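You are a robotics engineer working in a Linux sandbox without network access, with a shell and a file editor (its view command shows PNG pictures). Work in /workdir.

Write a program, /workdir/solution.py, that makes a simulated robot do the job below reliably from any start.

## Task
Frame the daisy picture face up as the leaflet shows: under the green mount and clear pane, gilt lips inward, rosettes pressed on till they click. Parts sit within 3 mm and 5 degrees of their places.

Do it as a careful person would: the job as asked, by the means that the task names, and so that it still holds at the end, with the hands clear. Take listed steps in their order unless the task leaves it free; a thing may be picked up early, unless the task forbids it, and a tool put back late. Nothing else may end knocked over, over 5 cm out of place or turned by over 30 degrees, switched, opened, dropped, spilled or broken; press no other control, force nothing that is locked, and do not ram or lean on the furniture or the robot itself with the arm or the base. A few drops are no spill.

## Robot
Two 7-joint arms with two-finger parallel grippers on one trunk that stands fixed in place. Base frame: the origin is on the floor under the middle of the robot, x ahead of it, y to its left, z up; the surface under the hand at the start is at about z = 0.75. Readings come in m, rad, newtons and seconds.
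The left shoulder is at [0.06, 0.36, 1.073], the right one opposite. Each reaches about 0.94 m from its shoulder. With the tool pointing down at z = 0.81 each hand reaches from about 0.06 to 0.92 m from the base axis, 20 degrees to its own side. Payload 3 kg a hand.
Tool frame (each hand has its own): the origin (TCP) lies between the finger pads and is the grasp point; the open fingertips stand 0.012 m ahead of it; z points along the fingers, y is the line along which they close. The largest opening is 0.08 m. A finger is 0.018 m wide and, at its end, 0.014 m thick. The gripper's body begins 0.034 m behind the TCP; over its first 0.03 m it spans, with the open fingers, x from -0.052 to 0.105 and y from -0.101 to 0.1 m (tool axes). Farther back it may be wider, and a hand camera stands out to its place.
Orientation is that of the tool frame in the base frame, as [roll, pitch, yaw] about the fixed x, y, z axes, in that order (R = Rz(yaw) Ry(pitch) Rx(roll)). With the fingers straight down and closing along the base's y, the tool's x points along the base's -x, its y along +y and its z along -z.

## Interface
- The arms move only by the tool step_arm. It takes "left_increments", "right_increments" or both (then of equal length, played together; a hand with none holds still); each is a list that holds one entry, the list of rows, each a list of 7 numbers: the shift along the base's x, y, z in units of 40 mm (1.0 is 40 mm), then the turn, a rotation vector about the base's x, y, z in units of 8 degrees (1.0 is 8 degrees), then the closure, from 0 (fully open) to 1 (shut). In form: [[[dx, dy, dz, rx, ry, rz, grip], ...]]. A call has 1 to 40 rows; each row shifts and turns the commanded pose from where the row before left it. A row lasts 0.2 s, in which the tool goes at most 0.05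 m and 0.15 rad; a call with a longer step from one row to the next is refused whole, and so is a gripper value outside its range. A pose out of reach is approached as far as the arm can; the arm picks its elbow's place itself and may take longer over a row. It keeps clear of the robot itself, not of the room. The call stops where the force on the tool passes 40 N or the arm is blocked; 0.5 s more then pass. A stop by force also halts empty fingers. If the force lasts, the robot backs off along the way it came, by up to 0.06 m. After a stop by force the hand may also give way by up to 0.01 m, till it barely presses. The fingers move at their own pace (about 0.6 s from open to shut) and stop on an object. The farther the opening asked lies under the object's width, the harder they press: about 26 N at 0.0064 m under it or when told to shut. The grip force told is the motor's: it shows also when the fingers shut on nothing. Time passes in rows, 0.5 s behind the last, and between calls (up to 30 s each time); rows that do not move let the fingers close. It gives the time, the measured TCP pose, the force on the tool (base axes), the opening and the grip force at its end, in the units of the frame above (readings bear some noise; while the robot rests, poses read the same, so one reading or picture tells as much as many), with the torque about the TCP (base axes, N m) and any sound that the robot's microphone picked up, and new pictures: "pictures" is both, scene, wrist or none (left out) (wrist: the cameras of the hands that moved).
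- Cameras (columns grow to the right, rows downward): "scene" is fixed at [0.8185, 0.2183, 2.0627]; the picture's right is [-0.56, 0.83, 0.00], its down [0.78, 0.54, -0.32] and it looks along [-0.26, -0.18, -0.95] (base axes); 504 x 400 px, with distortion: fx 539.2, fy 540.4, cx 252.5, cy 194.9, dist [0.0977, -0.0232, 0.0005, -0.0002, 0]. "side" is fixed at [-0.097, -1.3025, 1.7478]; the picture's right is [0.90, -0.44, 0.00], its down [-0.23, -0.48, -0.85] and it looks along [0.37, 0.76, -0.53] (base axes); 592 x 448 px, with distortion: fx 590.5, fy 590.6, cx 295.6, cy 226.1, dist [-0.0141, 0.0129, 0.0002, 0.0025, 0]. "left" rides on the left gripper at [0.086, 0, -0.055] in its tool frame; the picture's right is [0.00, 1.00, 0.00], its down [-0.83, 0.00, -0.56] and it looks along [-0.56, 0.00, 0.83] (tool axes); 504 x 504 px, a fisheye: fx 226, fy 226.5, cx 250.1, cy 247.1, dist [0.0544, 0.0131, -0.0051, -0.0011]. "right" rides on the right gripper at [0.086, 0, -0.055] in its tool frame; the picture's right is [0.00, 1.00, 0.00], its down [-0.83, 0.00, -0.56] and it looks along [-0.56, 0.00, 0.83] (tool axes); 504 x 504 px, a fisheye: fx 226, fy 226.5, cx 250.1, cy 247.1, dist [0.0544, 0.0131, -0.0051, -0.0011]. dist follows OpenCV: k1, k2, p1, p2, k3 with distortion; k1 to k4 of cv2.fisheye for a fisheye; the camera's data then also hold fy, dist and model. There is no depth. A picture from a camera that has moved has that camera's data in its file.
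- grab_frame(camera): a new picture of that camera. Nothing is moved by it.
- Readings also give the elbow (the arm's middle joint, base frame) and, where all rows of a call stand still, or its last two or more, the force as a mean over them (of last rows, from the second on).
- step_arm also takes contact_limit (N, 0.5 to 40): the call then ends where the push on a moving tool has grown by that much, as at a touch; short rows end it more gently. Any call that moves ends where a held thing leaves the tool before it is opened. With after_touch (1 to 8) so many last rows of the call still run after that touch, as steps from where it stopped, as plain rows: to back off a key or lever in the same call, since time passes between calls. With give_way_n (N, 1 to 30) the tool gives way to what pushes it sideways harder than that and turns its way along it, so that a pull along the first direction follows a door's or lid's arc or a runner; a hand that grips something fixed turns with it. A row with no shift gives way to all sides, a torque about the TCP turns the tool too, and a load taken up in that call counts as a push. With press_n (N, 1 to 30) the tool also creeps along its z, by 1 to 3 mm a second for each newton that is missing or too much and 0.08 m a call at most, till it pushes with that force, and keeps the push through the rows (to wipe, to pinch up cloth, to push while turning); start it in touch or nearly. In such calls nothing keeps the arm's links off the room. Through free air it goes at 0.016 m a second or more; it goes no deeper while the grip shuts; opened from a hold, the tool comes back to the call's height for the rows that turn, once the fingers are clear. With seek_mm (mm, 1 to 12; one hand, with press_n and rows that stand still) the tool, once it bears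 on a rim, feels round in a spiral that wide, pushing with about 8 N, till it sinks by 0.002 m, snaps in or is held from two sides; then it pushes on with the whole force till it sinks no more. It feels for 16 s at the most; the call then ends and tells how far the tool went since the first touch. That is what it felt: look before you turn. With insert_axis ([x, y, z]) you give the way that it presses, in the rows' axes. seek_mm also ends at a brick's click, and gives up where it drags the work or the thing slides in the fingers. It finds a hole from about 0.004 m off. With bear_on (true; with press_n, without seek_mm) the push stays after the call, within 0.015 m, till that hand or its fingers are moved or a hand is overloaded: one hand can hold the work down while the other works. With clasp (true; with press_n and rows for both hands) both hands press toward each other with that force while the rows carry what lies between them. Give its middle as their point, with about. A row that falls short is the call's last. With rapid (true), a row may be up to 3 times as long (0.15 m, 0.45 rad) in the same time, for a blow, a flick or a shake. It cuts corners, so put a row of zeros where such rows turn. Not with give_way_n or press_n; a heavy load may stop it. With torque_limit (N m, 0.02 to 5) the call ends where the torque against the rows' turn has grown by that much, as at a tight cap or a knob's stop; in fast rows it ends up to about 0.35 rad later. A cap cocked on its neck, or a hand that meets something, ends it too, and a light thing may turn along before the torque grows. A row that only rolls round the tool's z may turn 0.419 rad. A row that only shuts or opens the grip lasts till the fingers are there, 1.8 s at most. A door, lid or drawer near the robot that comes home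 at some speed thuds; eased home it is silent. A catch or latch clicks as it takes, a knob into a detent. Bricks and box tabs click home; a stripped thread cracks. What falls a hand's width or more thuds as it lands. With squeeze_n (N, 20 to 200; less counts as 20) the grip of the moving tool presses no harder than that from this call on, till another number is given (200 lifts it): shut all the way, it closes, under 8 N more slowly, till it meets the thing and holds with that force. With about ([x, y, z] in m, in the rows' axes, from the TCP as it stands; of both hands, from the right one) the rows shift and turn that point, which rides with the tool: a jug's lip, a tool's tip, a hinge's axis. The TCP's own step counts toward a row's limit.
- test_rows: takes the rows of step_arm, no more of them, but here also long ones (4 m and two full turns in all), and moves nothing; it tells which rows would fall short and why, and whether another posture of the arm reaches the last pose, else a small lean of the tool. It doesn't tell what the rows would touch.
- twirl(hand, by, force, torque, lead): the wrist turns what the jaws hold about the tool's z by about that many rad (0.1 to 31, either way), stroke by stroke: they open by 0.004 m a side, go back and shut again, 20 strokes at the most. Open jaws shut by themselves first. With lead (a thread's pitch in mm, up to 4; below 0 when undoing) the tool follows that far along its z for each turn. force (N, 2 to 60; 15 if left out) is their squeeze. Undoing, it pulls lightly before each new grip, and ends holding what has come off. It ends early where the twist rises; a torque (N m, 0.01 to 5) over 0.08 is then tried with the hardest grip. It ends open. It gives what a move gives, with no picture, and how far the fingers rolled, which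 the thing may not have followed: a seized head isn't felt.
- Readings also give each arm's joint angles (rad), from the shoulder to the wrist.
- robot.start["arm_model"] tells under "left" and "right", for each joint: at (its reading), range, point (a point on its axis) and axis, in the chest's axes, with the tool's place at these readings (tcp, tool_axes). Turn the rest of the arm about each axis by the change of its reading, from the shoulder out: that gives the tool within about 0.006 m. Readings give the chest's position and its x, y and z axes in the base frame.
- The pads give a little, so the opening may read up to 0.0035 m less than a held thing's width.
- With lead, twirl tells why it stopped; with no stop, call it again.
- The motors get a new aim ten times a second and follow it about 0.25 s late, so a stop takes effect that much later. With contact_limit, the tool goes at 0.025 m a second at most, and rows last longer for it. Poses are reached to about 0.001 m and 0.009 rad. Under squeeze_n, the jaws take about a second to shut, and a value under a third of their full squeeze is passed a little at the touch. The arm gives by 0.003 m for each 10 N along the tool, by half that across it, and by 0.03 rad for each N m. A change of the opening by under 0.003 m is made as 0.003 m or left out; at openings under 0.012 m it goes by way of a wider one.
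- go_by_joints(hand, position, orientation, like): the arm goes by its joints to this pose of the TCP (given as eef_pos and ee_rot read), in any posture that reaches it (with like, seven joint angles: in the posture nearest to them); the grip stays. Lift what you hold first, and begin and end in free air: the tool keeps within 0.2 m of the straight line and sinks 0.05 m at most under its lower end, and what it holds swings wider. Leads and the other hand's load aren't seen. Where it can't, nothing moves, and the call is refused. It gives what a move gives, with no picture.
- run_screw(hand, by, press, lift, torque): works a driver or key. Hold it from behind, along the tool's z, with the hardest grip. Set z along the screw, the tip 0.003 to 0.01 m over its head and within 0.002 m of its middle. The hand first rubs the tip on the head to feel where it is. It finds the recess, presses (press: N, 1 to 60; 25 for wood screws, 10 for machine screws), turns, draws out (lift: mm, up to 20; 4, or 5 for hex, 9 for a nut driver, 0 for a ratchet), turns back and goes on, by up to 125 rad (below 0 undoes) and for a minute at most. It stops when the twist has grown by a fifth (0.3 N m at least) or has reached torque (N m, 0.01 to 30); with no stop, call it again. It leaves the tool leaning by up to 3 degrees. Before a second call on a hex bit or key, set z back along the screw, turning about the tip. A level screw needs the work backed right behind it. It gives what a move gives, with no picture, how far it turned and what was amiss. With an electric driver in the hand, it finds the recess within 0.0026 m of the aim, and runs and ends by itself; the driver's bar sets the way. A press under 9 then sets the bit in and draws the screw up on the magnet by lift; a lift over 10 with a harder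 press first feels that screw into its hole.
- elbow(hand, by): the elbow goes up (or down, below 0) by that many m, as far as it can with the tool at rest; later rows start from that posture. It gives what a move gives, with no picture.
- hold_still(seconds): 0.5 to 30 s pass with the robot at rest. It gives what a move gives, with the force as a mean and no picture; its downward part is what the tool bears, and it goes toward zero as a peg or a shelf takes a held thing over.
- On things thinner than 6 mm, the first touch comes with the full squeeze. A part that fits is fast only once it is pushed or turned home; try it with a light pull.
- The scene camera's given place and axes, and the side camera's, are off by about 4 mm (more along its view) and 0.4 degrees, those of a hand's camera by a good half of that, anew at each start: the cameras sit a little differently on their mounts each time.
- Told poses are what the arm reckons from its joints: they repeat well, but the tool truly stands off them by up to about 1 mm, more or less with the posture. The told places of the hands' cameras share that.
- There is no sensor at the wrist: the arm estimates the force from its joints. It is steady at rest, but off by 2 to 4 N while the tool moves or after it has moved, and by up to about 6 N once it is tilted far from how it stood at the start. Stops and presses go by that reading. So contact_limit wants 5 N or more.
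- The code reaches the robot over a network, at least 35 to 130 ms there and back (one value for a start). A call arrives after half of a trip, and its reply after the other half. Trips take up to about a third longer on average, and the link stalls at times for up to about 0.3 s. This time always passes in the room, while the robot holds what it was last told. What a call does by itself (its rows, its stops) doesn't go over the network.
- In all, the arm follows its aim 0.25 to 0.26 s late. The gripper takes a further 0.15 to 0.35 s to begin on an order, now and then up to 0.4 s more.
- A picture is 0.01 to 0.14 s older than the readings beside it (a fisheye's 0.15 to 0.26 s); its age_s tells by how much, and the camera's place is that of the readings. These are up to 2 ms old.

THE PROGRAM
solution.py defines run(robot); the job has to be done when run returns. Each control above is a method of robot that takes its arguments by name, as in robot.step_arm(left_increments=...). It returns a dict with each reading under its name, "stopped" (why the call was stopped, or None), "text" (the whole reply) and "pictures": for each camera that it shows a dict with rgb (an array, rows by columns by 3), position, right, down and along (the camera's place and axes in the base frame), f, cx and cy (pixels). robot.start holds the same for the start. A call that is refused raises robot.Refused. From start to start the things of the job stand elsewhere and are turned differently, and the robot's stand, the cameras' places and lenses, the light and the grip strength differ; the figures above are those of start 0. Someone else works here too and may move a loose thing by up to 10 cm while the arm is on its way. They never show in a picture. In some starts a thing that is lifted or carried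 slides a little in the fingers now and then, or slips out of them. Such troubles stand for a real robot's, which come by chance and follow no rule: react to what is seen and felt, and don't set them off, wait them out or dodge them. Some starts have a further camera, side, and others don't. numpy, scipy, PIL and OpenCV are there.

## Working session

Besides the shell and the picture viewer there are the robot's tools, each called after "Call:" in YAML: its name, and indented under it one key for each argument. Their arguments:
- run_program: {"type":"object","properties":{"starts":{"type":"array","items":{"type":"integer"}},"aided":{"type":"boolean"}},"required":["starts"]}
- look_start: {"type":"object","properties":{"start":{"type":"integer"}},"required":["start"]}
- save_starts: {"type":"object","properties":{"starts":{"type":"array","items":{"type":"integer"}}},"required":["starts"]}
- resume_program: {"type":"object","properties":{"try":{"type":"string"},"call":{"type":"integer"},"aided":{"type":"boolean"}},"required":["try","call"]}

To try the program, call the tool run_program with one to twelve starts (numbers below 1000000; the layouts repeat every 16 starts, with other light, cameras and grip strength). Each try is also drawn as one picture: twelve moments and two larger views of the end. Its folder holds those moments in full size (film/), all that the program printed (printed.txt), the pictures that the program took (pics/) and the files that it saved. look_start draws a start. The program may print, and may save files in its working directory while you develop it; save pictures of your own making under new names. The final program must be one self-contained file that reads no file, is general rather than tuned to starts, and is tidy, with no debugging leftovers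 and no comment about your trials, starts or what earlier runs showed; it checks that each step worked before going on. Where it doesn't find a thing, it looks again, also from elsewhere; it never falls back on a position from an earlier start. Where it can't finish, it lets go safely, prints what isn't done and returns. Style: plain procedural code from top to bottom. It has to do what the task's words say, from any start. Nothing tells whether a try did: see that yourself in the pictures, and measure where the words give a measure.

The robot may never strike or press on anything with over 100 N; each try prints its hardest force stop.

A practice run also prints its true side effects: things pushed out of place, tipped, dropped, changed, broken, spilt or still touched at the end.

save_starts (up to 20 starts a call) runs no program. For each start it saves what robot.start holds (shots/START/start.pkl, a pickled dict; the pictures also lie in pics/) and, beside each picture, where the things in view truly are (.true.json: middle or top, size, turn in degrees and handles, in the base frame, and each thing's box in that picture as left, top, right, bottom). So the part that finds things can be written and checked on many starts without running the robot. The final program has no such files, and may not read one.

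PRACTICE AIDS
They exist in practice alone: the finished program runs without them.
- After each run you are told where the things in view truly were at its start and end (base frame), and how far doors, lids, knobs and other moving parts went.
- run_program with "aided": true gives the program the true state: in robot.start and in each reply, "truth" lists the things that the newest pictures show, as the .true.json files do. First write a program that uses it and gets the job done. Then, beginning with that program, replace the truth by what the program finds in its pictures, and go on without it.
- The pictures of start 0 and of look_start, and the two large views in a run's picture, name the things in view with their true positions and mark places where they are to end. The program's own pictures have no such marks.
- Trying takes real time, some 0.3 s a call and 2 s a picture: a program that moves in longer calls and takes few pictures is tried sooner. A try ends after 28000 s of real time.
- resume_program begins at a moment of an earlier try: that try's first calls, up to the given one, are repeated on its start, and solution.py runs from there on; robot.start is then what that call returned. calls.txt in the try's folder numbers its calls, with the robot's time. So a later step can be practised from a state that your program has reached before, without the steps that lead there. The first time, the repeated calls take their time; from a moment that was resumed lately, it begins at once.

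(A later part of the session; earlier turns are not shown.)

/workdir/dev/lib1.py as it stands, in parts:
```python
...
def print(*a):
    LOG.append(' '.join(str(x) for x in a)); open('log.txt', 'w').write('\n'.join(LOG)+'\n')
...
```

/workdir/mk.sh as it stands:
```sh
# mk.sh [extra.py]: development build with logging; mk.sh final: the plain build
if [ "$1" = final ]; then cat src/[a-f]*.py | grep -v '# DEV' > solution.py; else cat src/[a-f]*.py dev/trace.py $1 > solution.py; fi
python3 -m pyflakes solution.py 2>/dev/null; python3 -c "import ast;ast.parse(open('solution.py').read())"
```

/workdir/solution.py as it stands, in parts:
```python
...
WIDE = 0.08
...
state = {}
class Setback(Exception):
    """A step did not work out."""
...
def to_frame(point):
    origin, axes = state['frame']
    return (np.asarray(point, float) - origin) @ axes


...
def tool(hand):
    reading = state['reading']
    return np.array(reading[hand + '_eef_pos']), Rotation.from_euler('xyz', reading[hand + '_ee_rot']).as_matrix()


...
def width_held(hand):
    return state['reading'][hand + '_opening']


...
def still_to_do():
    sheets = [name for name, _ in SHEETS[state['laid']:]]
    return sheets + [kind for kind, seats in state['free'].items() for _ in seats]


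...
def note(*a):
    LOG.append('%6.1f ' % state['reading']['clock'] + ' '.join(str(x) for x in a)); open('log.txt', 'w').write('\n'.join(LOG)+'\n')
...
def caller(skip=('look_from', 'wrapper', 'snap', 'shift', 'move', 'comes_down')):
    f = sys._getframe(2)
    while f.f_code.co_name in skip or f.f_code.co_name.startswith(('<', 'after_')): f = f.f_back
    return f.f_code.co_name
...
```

Call:
run_program:
  starts: [119,120,121,123,124,125,126,127,128,129,130,131]

```text
start 119: the program ran to its end; ended at 820 s after 460 calls; force stops 0; side effects: none; picture: runs/043_start119/film.png
truly, at the start (base frame, m): frame back middle [0.475, -0.03, 0.775], turned -90.0 degrees; finished daisy picture middle [0.465, 0.169, 0.851], turned 90.0 degrees; window mount middle [0.465, 0.224, 0.851], turned -90.0 degrees; acrylic pane middle [0.465, 0.269, 0.851], turned 90.0 degrees; long frame rail middle [0.585, -0.311, 0.769], turned 95.0 degrees; long frame rail middle [0.475, -0.265, 0.769], turned -90.0 degrees; short frame rail middle [0.42, -0.265, 0.769], turned -90.0 degrees; short frame rail middle [0.326, -0.27, 0.769], turned 123.0 degrees; corner rosette middle [0.508, 0.116, 0.768], turned 94.0 degrees; corner rosette middle [0.298, 0.03, 0.764], turned -90.0 degrees; corner rosette middle [0.341, -0.061, 0.768], turned -90.0 degrees; corner rosette middle [0.368, -0.358, 0.768], turned -138.0 degrees; leaflet middle [0.722, -0.03, 0.895], turned -90.0 degrees; framing drawing board middle [0.565, -0.03, 0.773], turned -90.0 degrees
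truly, at the end (base frame, m): frame back middle [0.474, -0.029, 0.775], turned -90.0 degrees; finished daisy picture middle [0.474, -0.03, 0.769], turned -90.0 degrees; window mount middle [0.474, -0.03, 0.771], turned -90.0 degrees; acrylic pane middle [0.475, -0.028, 0.773], turned -90.0 degrees; long frame rail middle [0.406, -0.029, 0.775], turned 90.0 degrees; long frame rail middle [0.543, -0.03, 0.775], turned -90.0 degrees; short frame rail middle [0.475, -0.118, 0.775], turned 180.0 degrees; short frame rail middle [0.475, 0.06, 0.775], turned 0.0 degrees; corner rosette middle [0.544, 0.06, 0.789], turned 95.0 degrees; corner rosette middle [0.405, 0.06, 0.789], turned -91.0 degrees; corner rosette middle [0.405, -0.119, 0.789], turned -90.0 degrees; corner rosette middle [0.544, -0.119, 0.789], turned -109.0 degrees; daisy card set middle [0.59, -0.707, 0.759], turned -93.0 degrees; red paint tin middle [0.69, -0.707, 0.76], turned -87.0 degrees; teal gift box left front ear middle [0.609, -0.809, 0.751], turned to 0.0 degrees (shut 90.0, open 0.0)
truly, parts that move: teal gift box left front ear turns from 90 (shut) to 0 (open) degrees: 0 at the start, 0 to 0 on the way, 0 at the end
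The picture is framed.

start 120: the program ran to its end; ended at 780 s after 436 calls; force stops 0; side effects: none; picture: runs/043_start120/film.png
truly, at the start (base frame, m): frame back middle [0.625, 0.02, 0.775], turned -90.0 degrees; finished daisy picture middle [0.615, 0.219, 0.851], turned 90.0 degrees; window mount middle [0.615, 0.274, 0.851], turned -90.0 degrees; acrylic pane middle [0.615, 0.319, 0.851], turned 90.0 degrees; long frame rail middle [0.703, -0.31, 0.769], turned 69.0 degrees; long frame rail middle [0.578, -0.116, 0.769], turned 171.0 degrees; short frame rail middle [0.57, -0.215, 0.769], turned -90.0 degrees; short frame rail middle [0.471, -0.284, 0.769], turned 106.0 degrees; corner rosette middle [0.517, 0.288, 0.768], turned -179.0 degrees; corner rosette middle [0.477, 0.078, 0.768], turned -147.0 degrees; corner rosette middle [0.459, -0.011, 0.768], turned -113.0 degrees; corner rosette middle [0.448, -0.075, 0.764], turned 2.0 degrees; leaflet middle [0.872, 0.02, 0.895], turned -90.0 degrees; framing drawing board middle [0.715, 0.02, 0.773], turned -90.0 degrees
truly, at the end (base frame, m): frame back middle [0.624, 0.019, 0.775], turned -90.0 degrees; finished daisy picture middle [0.623, 0.019, 0.769], turned -90.0 degrees; window mount middle [0.623, 0.019, 0.771], turned -90.0 degrees; acrylic pane middle [0.624, 0.019, 0.773], turned -90.0 degrees; long frame rail middle [0.555, 0.02, 0.775], turned 89.0 degrees; long frame rail middle [0.693, 0.018, 0.775], turned -90.0 degrees; short frame rail middle [0.623, -0.07, 0.775], turned 180.0 degrees; short frame rail middle [0.625, 0.108, 0.775], turned 0.0 degrees; corner rosette middle [0.694, 0.108, 0.789], turned 165.0 degrees; corner rosette middle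 [0.555, 0.109, 0.789], turned -149.0 degrees; corner rosette middle [0.553, -0.07, 0.789], turned -113.0 degrees; corner rosette middle [0.692, -0.071, 0.789], turned 16.0 degrees
The picture is framed.

start 121: the program ran to its end; ended at 703 s after 413 calls; force stops 0; side effects: none; picture: runs/043_start121/film.png
truly, at the start (base frame, m): frame back middle [0.475, -0.08, 0.775], turned -90.0 degrees; finished daisy picture middle [0.465, 0.119, 0.851], turned 90.0 degrees; window mount middle [0.465, 0.174, 0.851], turned -90.0 degrees; acrylic pane middle [0.465, 0.219, 0.851], turned 90.0 degrees; long frame rail middle [0.6, -0.362, 0.769], turned 174.0 degrees; long frame rail middle [0.475, -0.315, 0.769], turned -90.0 degrees; short frame rail middle [0.338, -0.4, 0.769], turned -96.0 degrees; short frame rail middle [0.34, -0.261, 0.769], turned -84.0 degrees; corner rosette middle [0.307, 0.105, 0.768], turned -38.0 degrees; corner rosette middle [0.311, -0.059, 0.768], turned -117.0 degrees; corner rosette middle [0.365, -0.159, 0.768], turned 78.0 degrees; corner rosette middle [0.415, -0.29, 0.768], turned 116.0 degrees; framing drawing board middle [0.565, -0.08, 0.773], turned -90.0 degrees; leaflet middle [0.722, -0.08, 0.895], turned -90.0 degrees; daisy card set middle [0.59, -0.757, 0.759], turned -93.0 degrees
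truly, at the end (base frame, m): frame back middle [0.475, -0.079, 0.775], turned -90.0 degrees; finished daisy picture middle [0.475, -0.08, 0.769], turned -90.0 degrees; window mount middle [0.475, -0.08, 0.771], turned -89.0 degrees; acrylic pane middle [0.476, -0.08, 0.773], turned -90.0 degrees; long frame rail middle [0.406, -0.08, 0.775], turned 90.0 degrees; long frame rail middle [0.544, -0.078, 0.775], turned -89.0 degrees; short frame rail middle [0.475, 0.01, 0.775], turned 0.0 degrees; short frame rail middle [0.476, -0.168, 0.775], turned -180.0 degrees; corner rosette middle [0.544, 0.011, 0.789], turned -23.0 degrees; corner rosette middle [0.405, 0.01, 0.789], turned -102.0 degrees; corner rosette middle [0.407, -0.169, 0.789], turned 109.0 degrees; corner rosette middle [0.546, -0.168, 0.789], turned 131.0 degrees; daisy card set middle [0.59, -0.757, 0.759], turned -93.0 degrees
The picture is framed.

start 123: the program ran to its end; ended at 799 s after 459 calls; force stops 0; side effects: none; picture: runs/043_start123/film.png
truly, at the start (base frame, m): frame back middle [0.475, -0.08, 0.775], turned -90.0 degrees; finished daisy picture middle [0.465, 0.119, 0.851], turned 90.0 degrees; window mount middle [0.465, 0.174, 0.851], turned -90.0 degrees; acrylic pane middle [0.465, 0.219, 0.851], turned 90.0 degrees; long frame rail middle [0.589, -0.243, 0.769], turned 89.0 degrees; long frame rail middle [0.475, -0.315, 0.769], turned -90.0 degrees; short frame rail middle [0.42, -0.315, 0.769], turned -90.0 degrees; short frame rail middle [0.348, -0.328, 0.769], turned -123.0 degrees; corner rosette middle [0.528, 0.085, 0.768], turned 44.0 degrees; corner rosette middle [0.326, -0.224, 0.768], turned 112.0 degrees; corner rosette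 middle [0.306, -0.082, 0.768], turned 173.0 degrees; corner rosette middle [0.347, -0.011, 0.768], turned -162.0 degrees; leaflet middle [0.722, -0.08, 0.895], turned -90.0 degrees; framing drawing board middle [0.565, -0.08, 0.773], turned -90.0 degrees
truly, at the end (base frame, m): frame back middle [0.476, -0.08, 0.775], turned -90.0 degrees; finished daisy picture middle [0.475, -0.08, 0.769], turned -90.0 degrees; window mount middle [0.475, -0.08, 0.771], turned -90.0 degrees; acrylic pane middle [0.476, -0.079, 0.773], turned -90.0 degrees; long frame rail middle [0.407, -0.08, 0.775], turned 90.0 degrees; long frame rail middle [0.545, -0.08, 0.775], turned -90.0 degrees; short frame rail middle [0.475, -0.168, 0.775], turned -180.0 degrees; short frame rail middle [0.475, 0.009, 0.775], turned 0.0 degrees; corner rosette middle [0.545, 0.01, 0.789], turned 43.0 degrees; corner rosette middle [0.406, -0.169, 0.789], turned 112.0 degrees; corner rosette middle [0.545, -0.169, 0.789], turned -170.0 degrees; corner rosette middle [0.406, 0.01, 0.789], turned -162.0 degrees; daisy card set middle [0.59, -0.757, 0.759], turned -93.0 degrees
The picture is framed.

start 124: the program ran to its end; ended at 856 s after 475 calls; force stops 0; side effects: none; picture: runs/043_start124/film.png
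truly, at the start (base frame, m): frame back middle [0.525, -0.08, 0.775], turned -90.0 degrees; finished daisy picture middle [0.515, 0.119, 0.851], turned 90.0 degrees; window mount middle [0.515, 0.174, 0.851], turned -90.0 degrees; acrylic pane middle [0.515, 0.219, 0.851], turned 90.0 degrees; long frame rail middle [0.645, -0.37, 0.769], turned 41.0 degrees; long frame rail middle [0.525, -0.315, 0.769], turned -90.0 degrees; short frame rail middle [0.456, -0.354, 0.769], turned 78.0 degrees; short frame rail middle [0.344, -0.314, 0.757], turned -90.0 degrees; corner rosette middle [0.391, 0.104, 0.768], turned -76.0 degrees; corner rosette middle [0.349, -0.037, 0.765], turned 59.0 degrees; corner rosette middle [0.359, -0.121, 0.768], turned -110.0 degrees; corner rosette middle [0.479, -0.22, 0.768], turned 52.0 degrees; framing drawing board middle [0.615, -0.08, 0.773], turned -90.0 degrees; leaflet middle [0.772, -0.08, 0.895], turned -90.0 degrees
truly, at the end (base frame, m): frame back middle [0.525, -0.079, 0.775], turned -91.0 degrees; finished daisy picture middle [0.525, -0.08, 0.769], turned -91.0 degrees; window mount middle [0.524, -0.08, 0.771], turned -91.0 degrees; acrylic pane middle [0.524, -0.08, 0.773], turned -91.0 degrees; long frame rail middle [0.456, -0.078, 0.775], turned 89.0 degrees; long frame rail middle [0.594, -0.08, 0.775], turned -91.0 degrees; short frame rail middle [0.524, -0.168, 0.775], turned 179.0 degrees; short frame rail middle [0.526, 0.01, 0.775], turned -1.0 degrees; corner rosette middle [0.456, 0.011, 0.789], turned -92.0 degrees; corner rosette middle [0.595, 0.009, 0.789], turned 62.0 degrees; corner rosette middle [0.593, -0.17, 0.789], turned -96.0 degrees; corner rosette middle [0.454, -0.168, 0.789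], turned 35.0 degrees; daisy card set middle [0.64, -0.757, 0.759], turned -93.0 degrees
Setback: the part slipped out of the fingers
The picture is framed.

start 125: the program ran to its end; ended at 737 s after 442 calls; force stops 0; side effects: none; picture: runs/043_start125/film.png
truly, at the start (base frame, m): frame back middle [0.575, 0.07, 0.775], turned -90.0 degrees; finished daisy picture middle [0.565, 0.269, 0.851], turned 90.0 degrees; window mount middle [0.565, 0.324, 0.851], turned -90.0 degrees; acrylic pane middle [0.565, 0.369, 0.851], turned 90.0 degrees; long frame rail middle [0.724, -0.193, 0.769], turned -11.0 degrees; long frame rail middle [0.575, -0.165, 0.769], turned -90.0 degrees; short frame rail middle [0.463, -0.067, 0.769], turned 10.0 degrees; short frame rail middle [0.465, -0.165, 0.769], turned -90.0 degrees; corner rosette middle [0.424, 0.338, 0.768], turned 156.0 degrees; corner rosette middle [0.398, -0.221, 0.764], turned 67.0 degrees; corner rosette middle [0.619, -0.126, 0.768], turned -85.0 degrees; corner rosette middle [0.409, -0.17, 0.768], turned -22.0 degrees; framing drawing board middle [0.665, 0.07, 0.773], turned -90.0 degrees; leaflet middle [0.822, 0.07, 0.895], turned -90.0 degrees
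truly, at the end (base frame, m): frame back middle [0.575, 0.071, 0.775], turned -90.0 degrees; finished daisy picture middle [0.575, 0.07, 0.769], turned -90.0 degrees; window mount middle [0.575, 0.07, 0.771], turned -90.0 degrees; acrylic pane middle [0.576, 0.071, 0.773], turned -90.0 degrees; long frame rail middle [0.506, 0.071, 0.775], turned 90.0 degrees; long frame rail middle [0.644, 0.07, 0.775], turned -90.0 degrees; short frame rail middle [0.575, -0.018, 0.775], turned 179.0 degrees; short frame rail middle [0.576, 0.16, 0.775], turned 0.0 degrees; corner rosette middle [0.507, 0.161, 0.789], turned 142.0 degrees; corner rosette middle [0.646, 0.16, 0.789], turned 78.0 degrees; corner rosette middle [0.644, -0.019, 0.789], turned -71.0 degrees; corner rosette middle [0.505, -0.018, 0.789], turned -7.0 degrees; daisy card set middle [0.69, -0.607, 0.759], turned -93.0 degrees
The picture is framed.

start 126: the program ran to its end; ended at 812 s after 486 calls; force stops 0; side effects: none; picture: runs/043_start126/film.png
truly, at the start (base frame, m): frame back middle [0.475, -0.03, 0.775], turned -90.0 degrees; finished daisy picture middle [0.465, 0.169, 0.851], turned 90.0 degrees; window mount middle [0.465, 0.224, 0.851], turned -90.0 degrees; acrylic pane middle [0.465, 0.269, 0.851], turned 90.0 degrees; long frame rail middle [0.573, -0.34, 0.769], turned 77.0 degrees; long frame rail middle [0.467, -0.22, 0.769], turned 84.0 degrees; short frame rail middle [0.42, -0.265, 0.769], turned -90.0 degrees; short frame rail middle [0.348, -0.279, 0.769], turned -123.0 degrees; corner rosette middle [0.32, 0.176, 0.768], turned 114.0 degrees; corner rosette middle [0.341, 0.002, 0.768], turned -90.0 degrees; corner rosette middle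 [0.296, -0.038, 0.763], turned 109.0 degrees; corner rosette middle [0.334, -0.1, 0.768], turned 6.0 degrees; leaflet middle [0.722, -0.03, 0.895], turned -90.0 degrees; framing drawing board middle [0.565, -0.03, 0.773], turned -90.0 degrees
truly, at the end (base frame, m): frame back middle [0.474, -0.03, 0.775], turned -90.0 degrees; finished daisy picture middle [0.474, -0.031, 0.769], turned -90.0 degrees; window mount middle [0.473, -0.031, 0.771], turned -90.0 degrees; acrylic pane middle [0.473, -0.031, 0.773], turned -90.0 degrees; long frame rail middle [0.542, -0.031, 0.775], turned -90.0 degrees; long frame rail middle [0.405, -0.03, 0.775], turned 90.0 degrees; short frame rail middle [0.473, -0.119, 0.775], turned 180.0 degrees; short frame rail middle [0.474, 0.059, 0.775], turned 0.0 degrees; corner rosette middle [0.543, 0.059, 0.789], turned 107.0 degrees; corner rosette middle [0.404, 0.06, 0.789], turned -77.0 degrees; corner rosette middle [0.543, -0.12, 0.789], turned 129.0 degrees; corner rosette middle [0.404, -0.119, 0.789], turned 6.0 degrees; daisy card set middle [0.59, -0.707, 0.759], turned -93.0 degrees; red paint tin middle [0.69, -0.707, 0.76], turned -87.0 degrees; teal gift box left front ear middle [0.609, -0.809, 0.751], turned to 0.0 degrees (shut 90.0, open 0.0)
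truly, parts that move: teal gift box left front ear turns from 90 (shut) to 0 (open) degrees: 0 at the start, 0 to 0 on the way, 0 at the end
Setback: the part slipped out of the fingers
The picture is framed.

start 127: the program ran to its end; ended at 747 s after 436 calls; force stops 0; side effects: none; picture: runs/043_start127/film.png
truly, at the start (base frame, m): frame back middle [0.675, -0.03, 0.775], turned -90.0 degrees; finished daisy picture middle [0.665, 0.169, 0.851], turned 90.0 degrees; window mount middle [0.665, 0.224, 0.851], turned -90.0 degrees; acrylic pane middle [0.665, 0.269, 0.851], turned 90.0 degrees; long frame rail middle [0.73, -0.265, 0.769], turned -90.0 degrees; long frame rail middle [0.675, -0.265, 0.769], turned -90.0 degrees; short frame rail middle [0.571, -0.207, 0.769], turned -19.0 degrees; short frame rail middle [0.559, -0.327, 0.769], turned 91.0 degrees; corner rosette middle [0.518, 0.056, 0.768], turned 85.0 degrees; corner rosette middle [0.498, 0.008, 0.764], turned -157.0 degrees; corner rosette middle [0.51, -0.087, 0.768], turned 148.0 degrees; corner rosette middle [0.626, -0.276, 0.768], turned 12.0 degrees; framing drawing board middle [0.765, -0.03, 0.773], turned -90.0 degrees
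truly, at the end (base frame, m): frame back middle [0.675, -0.03, 0.775], turned -90.0 degrees; finished daisy picture middle [0.675, -0.03, 0.769], turned -90.0 degrees; window mount middle [0.674, -0.03, 0.771], turned -90.0 degrees; acrylic pane middle [0.674, -0.029, 0.773], turned -90.0 degrees; long frame rail middle [0.744, -0.03, 0.775], turned -90.0 degrees; long frame rail middle [0.606, -0.03, 0.775], turned 90.0 degrees; short frame rail middle [0.675, -0.119, 0.775], turned 180.0 degrees; short frame rail middle [0.675, 0.059, 0.775], turned 0.0 degrees; corner rosette middle [0.605, 0.06, 0.789], turned 83.0 degrees; corner rosette middle [0.744, 0.06, 0.789], turned -145.0 degrees; corner rosette middle [0.605, -0.119, 0.789], turned 151.0 degrees; corner rosette middle [0.744, -0.119, 0.789], turned 27.0 degrees
The picture is framed.

start 128: the program ran to its end; ended at 815 s after 461 calls; force stops 0; side effects: none; picture: runs/043_start128/film.png
truly, at the start (base frame, m): frame back middle [0.625, -0.03, 0.775], turned -90.0 degrees; finished daisy picture middle [0.615, 0.168, 0.851], turned 90.0 degrees; window mount middle [0.615, 0.224, 0.851], turned -90.0 degrees; acrylic pane middle [0.615, 0.268, 0.851], turned 90.0 degrees; long frame rail middle [0.68, -0.265, 0.769], turned -90.0 degrees; long frame rail middle [0.518, -0.358, 0.769], turned 176.0 degrees; short frame rail middle [0.563, -0.221, 0.769], turned -100.0 degrees; short frame rail middle [0.515, -0.265, 0.769], turned -90.0 degrees; corner rosette middle [0.446, 0.094, 0.763], turned -108.0 degrees; corner rosette middle [0.447, -0.066, 0.764], turned 141.0 degrees; corner rosette middle [0.634, -0.236, 0.768], turned 4.0 degrees; corner rosette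 middle [0.467, -0.182, 0.768], turned 103.0 degrees; framing drawing board middle [0.715, -0.03, 0.773], turned -90.0 degrees; leaflet middle [0.872, -0.03, 0.895], turned -90.0 degrees
truly, at the end (base frame, m): frame back middle [0.624, -0.03, 0.775], turned -90.0 degrees; finished daisy picture middle [0.623, -0.03, 0.769], turned -90.0 degrees; window mount middle [0.623, -0.031, 0.771], turned -90.0 degrees; acrylic pane middle [0.624, -0.03, 0.773], turned -89.0 degrees; long frame rail middle [0.693, -0.03, 0.775], turned -90.0 degrees; long frame rail middle [0.554, -0.031, 0.775], turned 90.0 degrees; short frame rail middle [0.624, -0.119, 0.775], turned -180.0 degrees; short frame rail middle [0.623, 0.059, 0.775], turned 0.0 degrees; corner rosette middle [0.693, 0.059, 0.789], turned -124.0 degrees; corner rosette middle [0.554, 0.059, 0.789], turned 161.0 degrees; corner rosette middle [0.694, -0.12, 0.789], turned 20.0 degrees; corner rosette middle [0.555, -0.12, 0.789], turned 104.0 degrees
The picture is framed.

start 129: the program ran to its end; ended at 739 s after 435 calls; force stops 0; side effects: none; picture: runs/043_start129/film.png
truly, at the start (base frame, m): frame back middle [0.525, 0.02, 0.775], turned -90.0 degrees; finished daisy picture middle [0.515, 0.218, 0.851], turned 90.0 degrees; window mount middle [0.515, 0.274, 0.851], turned -90.0 degrees; acrylic pane middle [0.515, 0.318, 0.851], turned 90.0 degrees; long frame rail middle [0.649, -0.228, 0.769], turned 171.0 degrees; long frame rail middle [0.545, -0.119, 0.769], turned 4.0 degrees; short frame rail middle [0.47, -0.215, 0.769], turned -90.0 degrees; short frame rail middle [0.381, -0.194, 0.769], turned 125.0 degrees; corner rosette middle [0.365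, 0.166, 0.768], turned 109.0 degrees; corner rosette middle [0.349, 0.069, 0.765], turned -86.0 degrees; corner rosette middle [0.367, -0.007, 0.768], turned -172.0 degrees; corner rosette middle [0.375, -0.075, 0.768], turned -132.0 degrees; framing drawing board middle [0.615, 0.02, 0.773], turned -90.0 degrees; leaflet middle [0.772, 0.02, 0.895], turned -90.0 degrees
truly, at the end (base frame, m): frame back middle [0.526, 0.02, 0.775], turned -90.0 degrees; finished daisy picture middle [0.527, 0.019, 0.769], turned -90.0 degrees; window mount middle [0.525, 0.02, 0.771], turned -90.0 degrees; acrylic pane middle [0.526, 0.02, 0.773], turned -90.0 degrees; long frame rail middle [0.595, 0.02, 0.775], turned -90.0 degrees; long frame rail middle [0.457, 0.02, 0.775], turned 90.0 degrees; short frame rail middle [0.526, -0.069, 0.775], turned 180.0 degrees; short frame rail middle [0.526, 0.109, 0.775], turned 0.0 degrees; corner rosette middle [0.456, 0.11, 0.789], turned 110.0 degrees; corner rosette middle [0.595, 0.11, 0.789], turned -75.0 degrees; corner rosette middle [0.595, -0.069, 0.789], turned -157.0 degrees; corner rosette middle [0.456, -0.069, 0.789], turned -132.0 degrees; daisy card set middle [0.64, -0.657, 0.759], turned -93.0 degrees; teal gift box left front ear middle [0.659, -0.76, 0.751], turned to 0.0 degrees (shut 90.0, open 0.0)
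truly, parts that move: teal gift box left front ear turns from 90 (shut) to 0 (open) degrees: 0 at the start, 0 to 0 on the way, 0 at the end
The picture is framed.

start 130: the program ran to its end; ended at 749 s after 443 calls; force stops 0; side effects: none; picture: runs/043_start130/film.png
truly, at the start (base frame, m): frame back middle [0.625, 0.07, 0.775], turned -90.0 degrees; finished daisy picture middle [0.615, 0.268, 0.851], turned 90.0 degrees; window mount middle [0.615, 0.324, 0.851], turned -90.0 degrees; acrylic pane middle [0.615, 0.368, 0.851], turned 90.0 degrees; long frame rail middle [0.758, -0.207, 0.769], turned 10.0 degrees; long frame rail middle [0.625, -0.165, 0.769], turned -90.0 degrees; short frame rail middle [0.57, -0.165, 0.769], turned -90.0 degrees; short frame rail middle [0.499, -0.224, 0.769], turned -69.0 degrees; corner rosette middle [0.496, 0.241, 0.768], turned 113.0 degrees; corner rosette middle [0.495, -0.019, 0.768], turned -104.0 degrees; corner rosette middle [0.464, 0.048, 0.768], turned 47.0 degrees; corner rosette middle [0.676, -0.108, 0.768], turned 127.0 degrees; framing drawing board middle [0.715, 0.07, 0.773], turned -90.0 degrees; leaflet middle [0.872, 0.07, 0.895], turned -90.0 degrees
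truly, at the end (base frame, m): frame back middle [0.625, 0.07, 0.775], turned -89.0 degrees; finished daisy picture middle [0.624, 0.07, 0.769], turned -89.0 degrees; window mount middle [0.625, 0.07, 0.771], turned -89.0 degrees; acrylic pane middle [0.624, 0.07, 0.773], turned -89.0 degrees; long frame rail middle [0.556, 0.069, 0.775], turned 91.0 degrees; long frame rail middle [0.694, 0.072, 0.775], turned -89.0 degrees; short frame rail middle [0.626, -0.019, 0.775], turned -179.0 degrees; short frame rail middle [0.623, 0.159, 0.775], turned 1.0 degrees; corner rosette middle [0.554, 0.159, 0.789], turned 113.0 degrees; corner rosette middle [0.557, -0.02, 0.789], turned -103.0 degrees; corner rosette middle [0.693, 0.161, 0.789], turned 64.0 degrees; corner rosette middle [0.696, -0.018, 0.789], turned 126.0 degrees
Setback: the long rail is not where it was seen
The picture is framed.

start 131: the program ran to its end; ended at 767 s after 441 calls; force stops 0; side effects: none; picture: runs/043_start131/film.png
truly, at the start (base frame, m): frame back middle [0.525, 0.07, 0.775], turned -90.0 degrees; finished daisy picture middle [0.515, 0.268, 0.851], turned 90.0 degrees; window mount middle [0.515, 0.324, 0.851], turned -90.0 degrees; acrylic pane middle [0.515, 0.368, 0.851], turned 90.0 degrees; long frame rail middle [0.628, -0.239, 0.769], turned 20.0 degrees; long frame rail middle [0.525, -0.165, 0.769], turned -90.0 degrees; short frame rail middle [0.457, -0.152, 0.769], turned -124.0 degrees; short frame rail middle [0.361, -0.208, 0.769], turned 107.0 degrees; corner rosette middle [0.396, 0.233, 0.768], turned 26.0 degrees; corner rosette middle [0.384, -0.022, 0.768], turned -180.0 degrees; corner rosette middle [0.464, -0.067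, 0.768], turned 86.0 degrees; corner rosette middle [0.347, -0.114, 0.763], turned -151.0 degrees; framing drawing board middle [0.615, 0.07, 0.773], turned -90.0 degrees; leaflet middle [0.772, 0.07, 0.895], turned -90.0 degrees
truly, at the end (base frame, m): frame back middle [0.525, 0.071, 0.775], turned -90.0 degrees; finished daisy picture middle [0.524, 0.07, 0.769], turned -90.0 degrees; window mount middle [0.525, 0.07, 0.771], turned -90.0 degrees; acrylic pane middle [0.524, 0.072, 0.773], turned -90.0 degrees; long frame rail middle [0.456, 0.071, 0.775], turned 90.0 degrees; long frame rail middle [0.594, 0.071, 0.775], turned -90.0 degrees; short frame rail middle [0.525, -0.018, 0.775], turned -180.0 degrees; short frame rail middle [0.524, 0.16, 0.775], turned 0.0 degrees; corner rosette middle [0.455, 0.16, 0.789], turned 26.0 degrees; corner rosette middle [0.594, -0.018, 0.789], turned -165.0 degrees; corner rosette middle [0.455, -0.019, 0.789], turned 71.0 degrees; corner rosette middle [0.594, 0.161, 0.789], turned -127.0 degrees; daisy card set middle [0.64, -0.607, 0.759], turned -93.0 degrees; teal gift box left front ear middle [0.659, -0.71, 0.751], turned to 0.0 degrees (shut 90.0, open 0.0)
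truly, parts that move: teal gift box left front ear turns from 90 (shut) to 0 (open) degrees: 0 at the start, 0 to 0 on the way, 0 at the end
The picture is framed.
```

View /workdir/runs/043_start126/film.png

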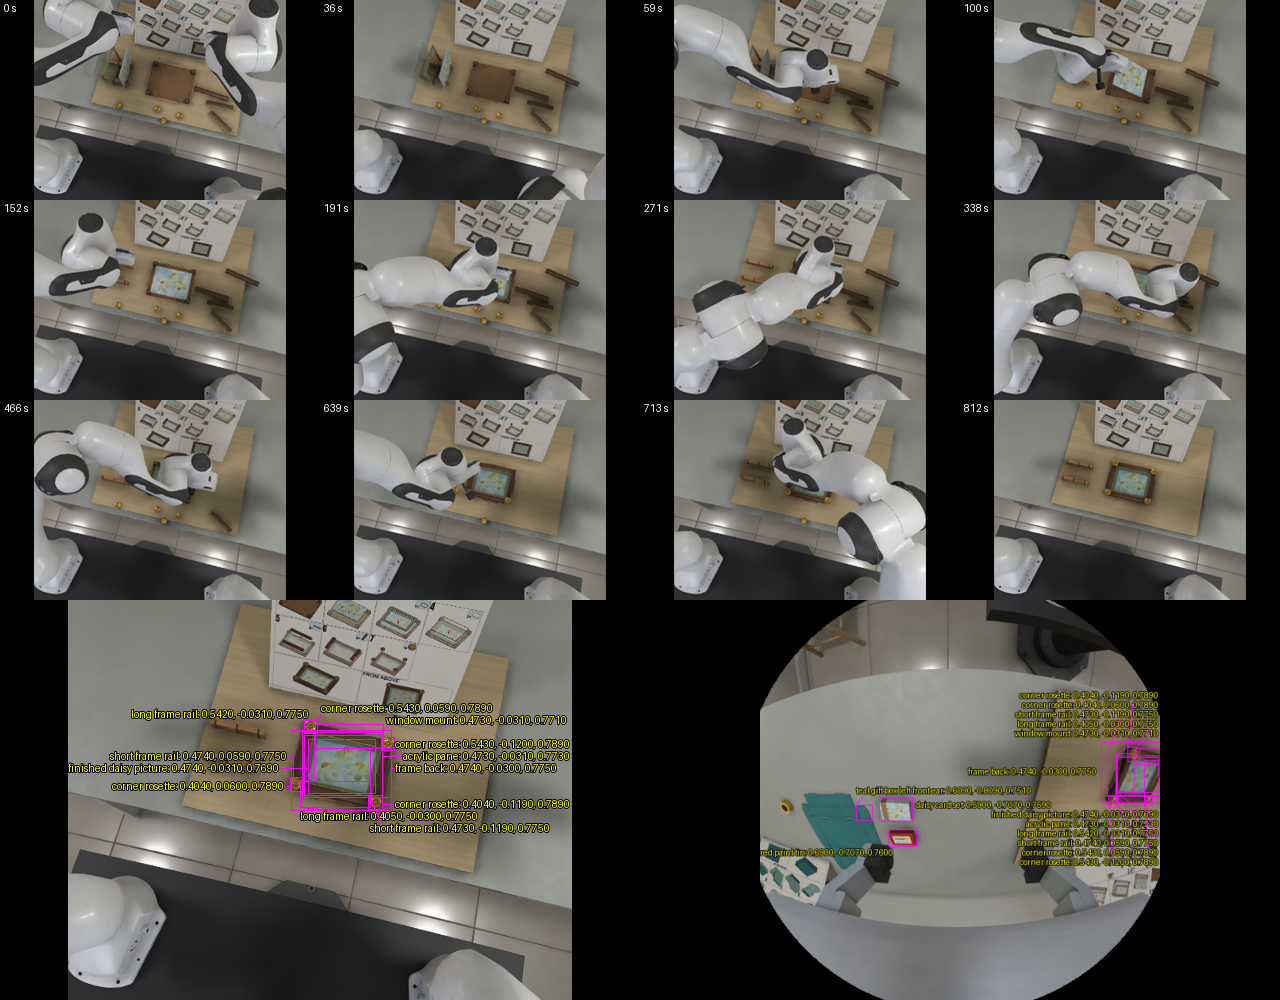

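```bash
cd /workdir; for r in 124 126 130; do echo "== $r"; grep -v "follow\|  free" runs/043_start$r/log.txt | grep -B5 -A12 RAISE | cut -c1-150 | head -30; done; echo; grep -h "TEXT" runs/043_start*/log.txt | cut -c8-110 | sed 's/[0-9.]\+/N/g' | sort | uniq -c | sort -rn | head -20
```

```text
== 124
 214.9   felt 0.0
 219.1   twist 0.2 0.95
 219.1   twist 0.1 0.94
 223.9 racked ([-10.4, 298.5, 83.0], np.float64(90.7))
 233.7    TEXT take_from_rack ['stopped in row 6 (left hand): the held thing left the tool; the commanded pose is now the measured one']
 233.7 RAISE move Setback('the part slipped out of the fingers')
 251.8 racked ([-10.5, 303.1, 83.0], np.float64(87.6))
 274.0   sheet in hand 0.75 [-0.3, 0.7, 0.1] [ 0.   0.  -0.4] [0.3, 0.3, 0.1]
 307.6   felt -0.0
 315.8   felt -0.2
 320.0   twist 0.0 1.00
 320.0   twist -0.1 1.00
 348.4 survey 
         long rail [-1.4, -234.7, 1.0] yaw 90 lean 0 sh 0.91 
         long rail [119.1, -289.4, 1.0] yaw -140 lean 0 sh 0.89 
         short rail [-70.1, -273.4, 1.0] yaw -102 lean 0 sh 0.98 
         short rail [-182.9, -233.0, -11.0] yaw 90 lean 0 sh 0.88 
         rosette [-166.5, -40.0, -0.0] yaw 0 lean 0 sh 1.00 
== 126
 602.0    TEXT press_rosette ['the right tool went since the first touch: [0.0004, 0.0001, -0.0011]', 'heard: snap', 'stopped in row 5 (right hand): i
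 612.9   felt -0.6
 627.0 close left rosette [-154.3, 207.2, 0.0] yaw -0 lean 0 sh 1.00
 627.0 PLAN put_on left rosette (0.07, 0.09, 0.021, 0) [0.0, 0.0, 8.5] 45 0
 639.4    TEXT carry ['stopped in row 7 (left hand): the held thing left the tool; the commanded pose is now the measured one']
 639.4 RAISE move Setback('the part slipped out of the fingers')
 677.8 survey 
         rosette [-179.3, -8.1, -5.1] yaw 180 lean 37 sh 1.00 
         rosette [-73.4, 150.9, -0.0] yaw 0 lean 0 sh 0.92
 688.4 close right rosette [-73.6, 150.4, -0.0] yaw 0 lean 0 sh 0.97
 688.4 PLAN put_on right rosette (0.07, 0.09, 0.021, 0) [0.0, 0.0, 8.5] 60 -15
 703.5   held [0.1, 0.6, 8.7] vs plan [0.1, 0.6, -0.0] [-0. -0. -0.]
 708.2    touch press_rosette [0.2, -0.1, 7.1] [-0.8, -2.1, 1.2]
 710.7    TEXT press_rosette ['the right tool went since the first touch: [-0.0009, -0.0007, -0.0049]', 'heard: snap', 'stopped in row 5 (right hand):
 722.2   felt -0.1
 739.2 close left rosette [-179.5, -7.4, -4.4] yaw -180 lean 38 sh 0.99
 739.2 PLAN lay_down left rosette None [-6.0, -0.0, 0.9] 0 0
 756.4    touch set_down [0.0, -0.3, 2.4] [0.2, 0.7, -1.5]
== 130
         short rail [-56.0, -234.3, 1.0] yaw 90 lean 0 sh 0.94 
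         rosette [-130.7, -88.3, -0.0] yaw 0 lean 0 sh 1.00 
         rosette [-161.6, -21.3, 0.0] yaw 0 lean 0 sh 0.99 
         rosette [50.0, -177.6, -0.0] yaw -0 lean 0 sh 0.98 
         rosette [-129.3, 171.4, 0.0] yaw 0 lean 0 sh 0.98
 320.6 RAISE look_at_part Setback('the long rail is not where it was seen')
 359.1 survey 
         long rail [14.9, -208.6, 1.0] yaw 91 lean 0 sh 0.97 
         long rail [132.9, -276.2, 1.0] yaw -170 lean 0 sh 0.89 
         short rail [-127.1, -293.4, 1.0] yaw 111 lean 0 sh 0.96 
         short rail [-56.1, -234.3, 1.0] yaw 90 lean 0 sh 0.93 
         rosette [50.0, -177.4, -0.0] yaw -0 lean 0 sh 0.99 
         rosette [-131.0, -88.5, -0.0] yaw -0 lean 0 sh 0.99 
         rosette [-161.7, -21.3, 0.0] yaw 0 lean 0 sh 0.98 
         rosette [-129.6, 171.6, 0.0] yaw -0 lean 0 sh 0.97
 370.7 close right long rail [15.3, -208.2, 1.0] yaw 91 lean 0 sh 0.96
 370.7 PLAN put_on right long rail (0.069, 0, 0.007, 90) [0.1, -10.1, 7.5] 91 -1
 384.9   held [-10.4, 1.1, 7.3] vs plan [-0.3, 1.1, -0.8] [-0.2 -0.   0. ]

      9    TEXT press_rosette ['the left tool went since the first touch: [-N, N, -N]', 'heard: 
      6    TEXT press_rosette ['the right tool went since the first touch: [-N, -N, -N]', 'heard
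      4    TEXT press_rosette ['the left tool went since the first touch: [N, N, -N]', 'heard: snap
      4    TEXT press_rosette ['the left tool went since the first touch: [-N, -N, -N]', 'heard:
      4    TEXT press_rosette ['heard: snap']
      3    TEXT press_rosette ['the left tool went since the first touch: [N, N, -N]', 'heard: s
      3    TEXT press_rosette ['the left tool went since the first touch: [-N, N, -N]', 'heard: s
      2    TEXT press_rosette ['the right tool went since the first touch: [N, N, -N]', 'heard: 
      2    TEXT press_rosette ['the right tool went since the first touch: [-N, N, -N]', 'heard:
      2    TEXT press_rosette ['the left tool went since the first touch: [N, N, -N]', 'heard: sn
      2    TEXT press_rosette ['the left tool went since the first touch: [-N, N, -N]', 'heard: sna
      1    TEXT take_from_rack ['stopped in row N (left hand): the held thing left the tool; the commanded pose
      1    TEXT press_rosette ['the right tool went since the first touch: [N, N, -N]', 'heard: snap
      1    TEXT press_rosette ['the right tool went since the first touch: [N, N, -N]', 'heard: sna
      1    TEXT press_rosette ['the right tool went since the first touch: [N, -N, -N]', 'heard: sn
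      1    TEXT press_rosette ['the right tool went since the first touch: [N, -N, -N]', 'heard:
      1    TEXT press_rosette ['the right tool went since the first touch: [-N, -N, -N]', 'heard: 
      1    TEXT press_rosette ['the right tool went since the first touch: [-N, -N, -N]', 'heard:
      1    TEXT press_rosette ['the left tool went since the first touch: [-N, N, -N]', 'heard: sn
      1    TEXT carry ['stopped in row N (left hand): the held thing left the tool; the commanded pose is now t
```

```bash
cd /workdir && cp -r src old/src_043 && sh mk.sh final && cp solution.py old/final_043.py && cat > dev/x10.py <<'EOF'
# drop test: lets each rail and rosette go once, at a random row of its carry
import random
_play3 = play
DROP = {'done': set()}
def play(hand, rows, **options):
    if 'rng' not in DROP: DROP['rng'] = random.Random(int(state['robot'].start['pictures']['scene']['rgb'].sum()))
    key = len(still_to_do())
    if caller() == 'carry' and key not in DROP['done'] and state['opening'][hand] == 0:
        DROP['done'].add(key); k = DROP['rng'].randrange(len(rows)); w = width_held(hand) + 0.005
        rows = rows[:k] + [r[:6] + [1 - w / WIDE] for r in (rows + [[0.0] * 7] * 4)[k:k + 4]]
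        _play3(hand, rows)
        state['reading'] = state['robot'].hold_still(seconds=1.5)
        p = tool(hand)[0]; t = [t for t in state['robot'].grab_frame(camera=hand).get('truth') or [] if 'rail' in t['name'] or 'rosette' in t['name']]
        t = [t for t in t if still_to_do()[0].split()[0] in t['name']]
        t = min(t, key=lambda t: np.linalg.norm((t['centre'] - p)[:2])) if t else None
        note('DROPPED', still_to_do()[0], 'at', np.round(to_frame(p) * 1e3), '->', t and (np.round(to_frame(t['centre']) * 1e3), t['yaw'], t['tilt']))
        raise Setback('dropped')
    return _play3(hand, rows, **options)
MOST_SETBACKS = 13
_work = work
def work():
    import builtins
    globals()['print'] = lambda *a: None if 'dropped' in str(a[-1]) else builtins.print(*a)
    _work()
EOF
sh mk.sh dev/x10.py
```

```text
(no output)
```

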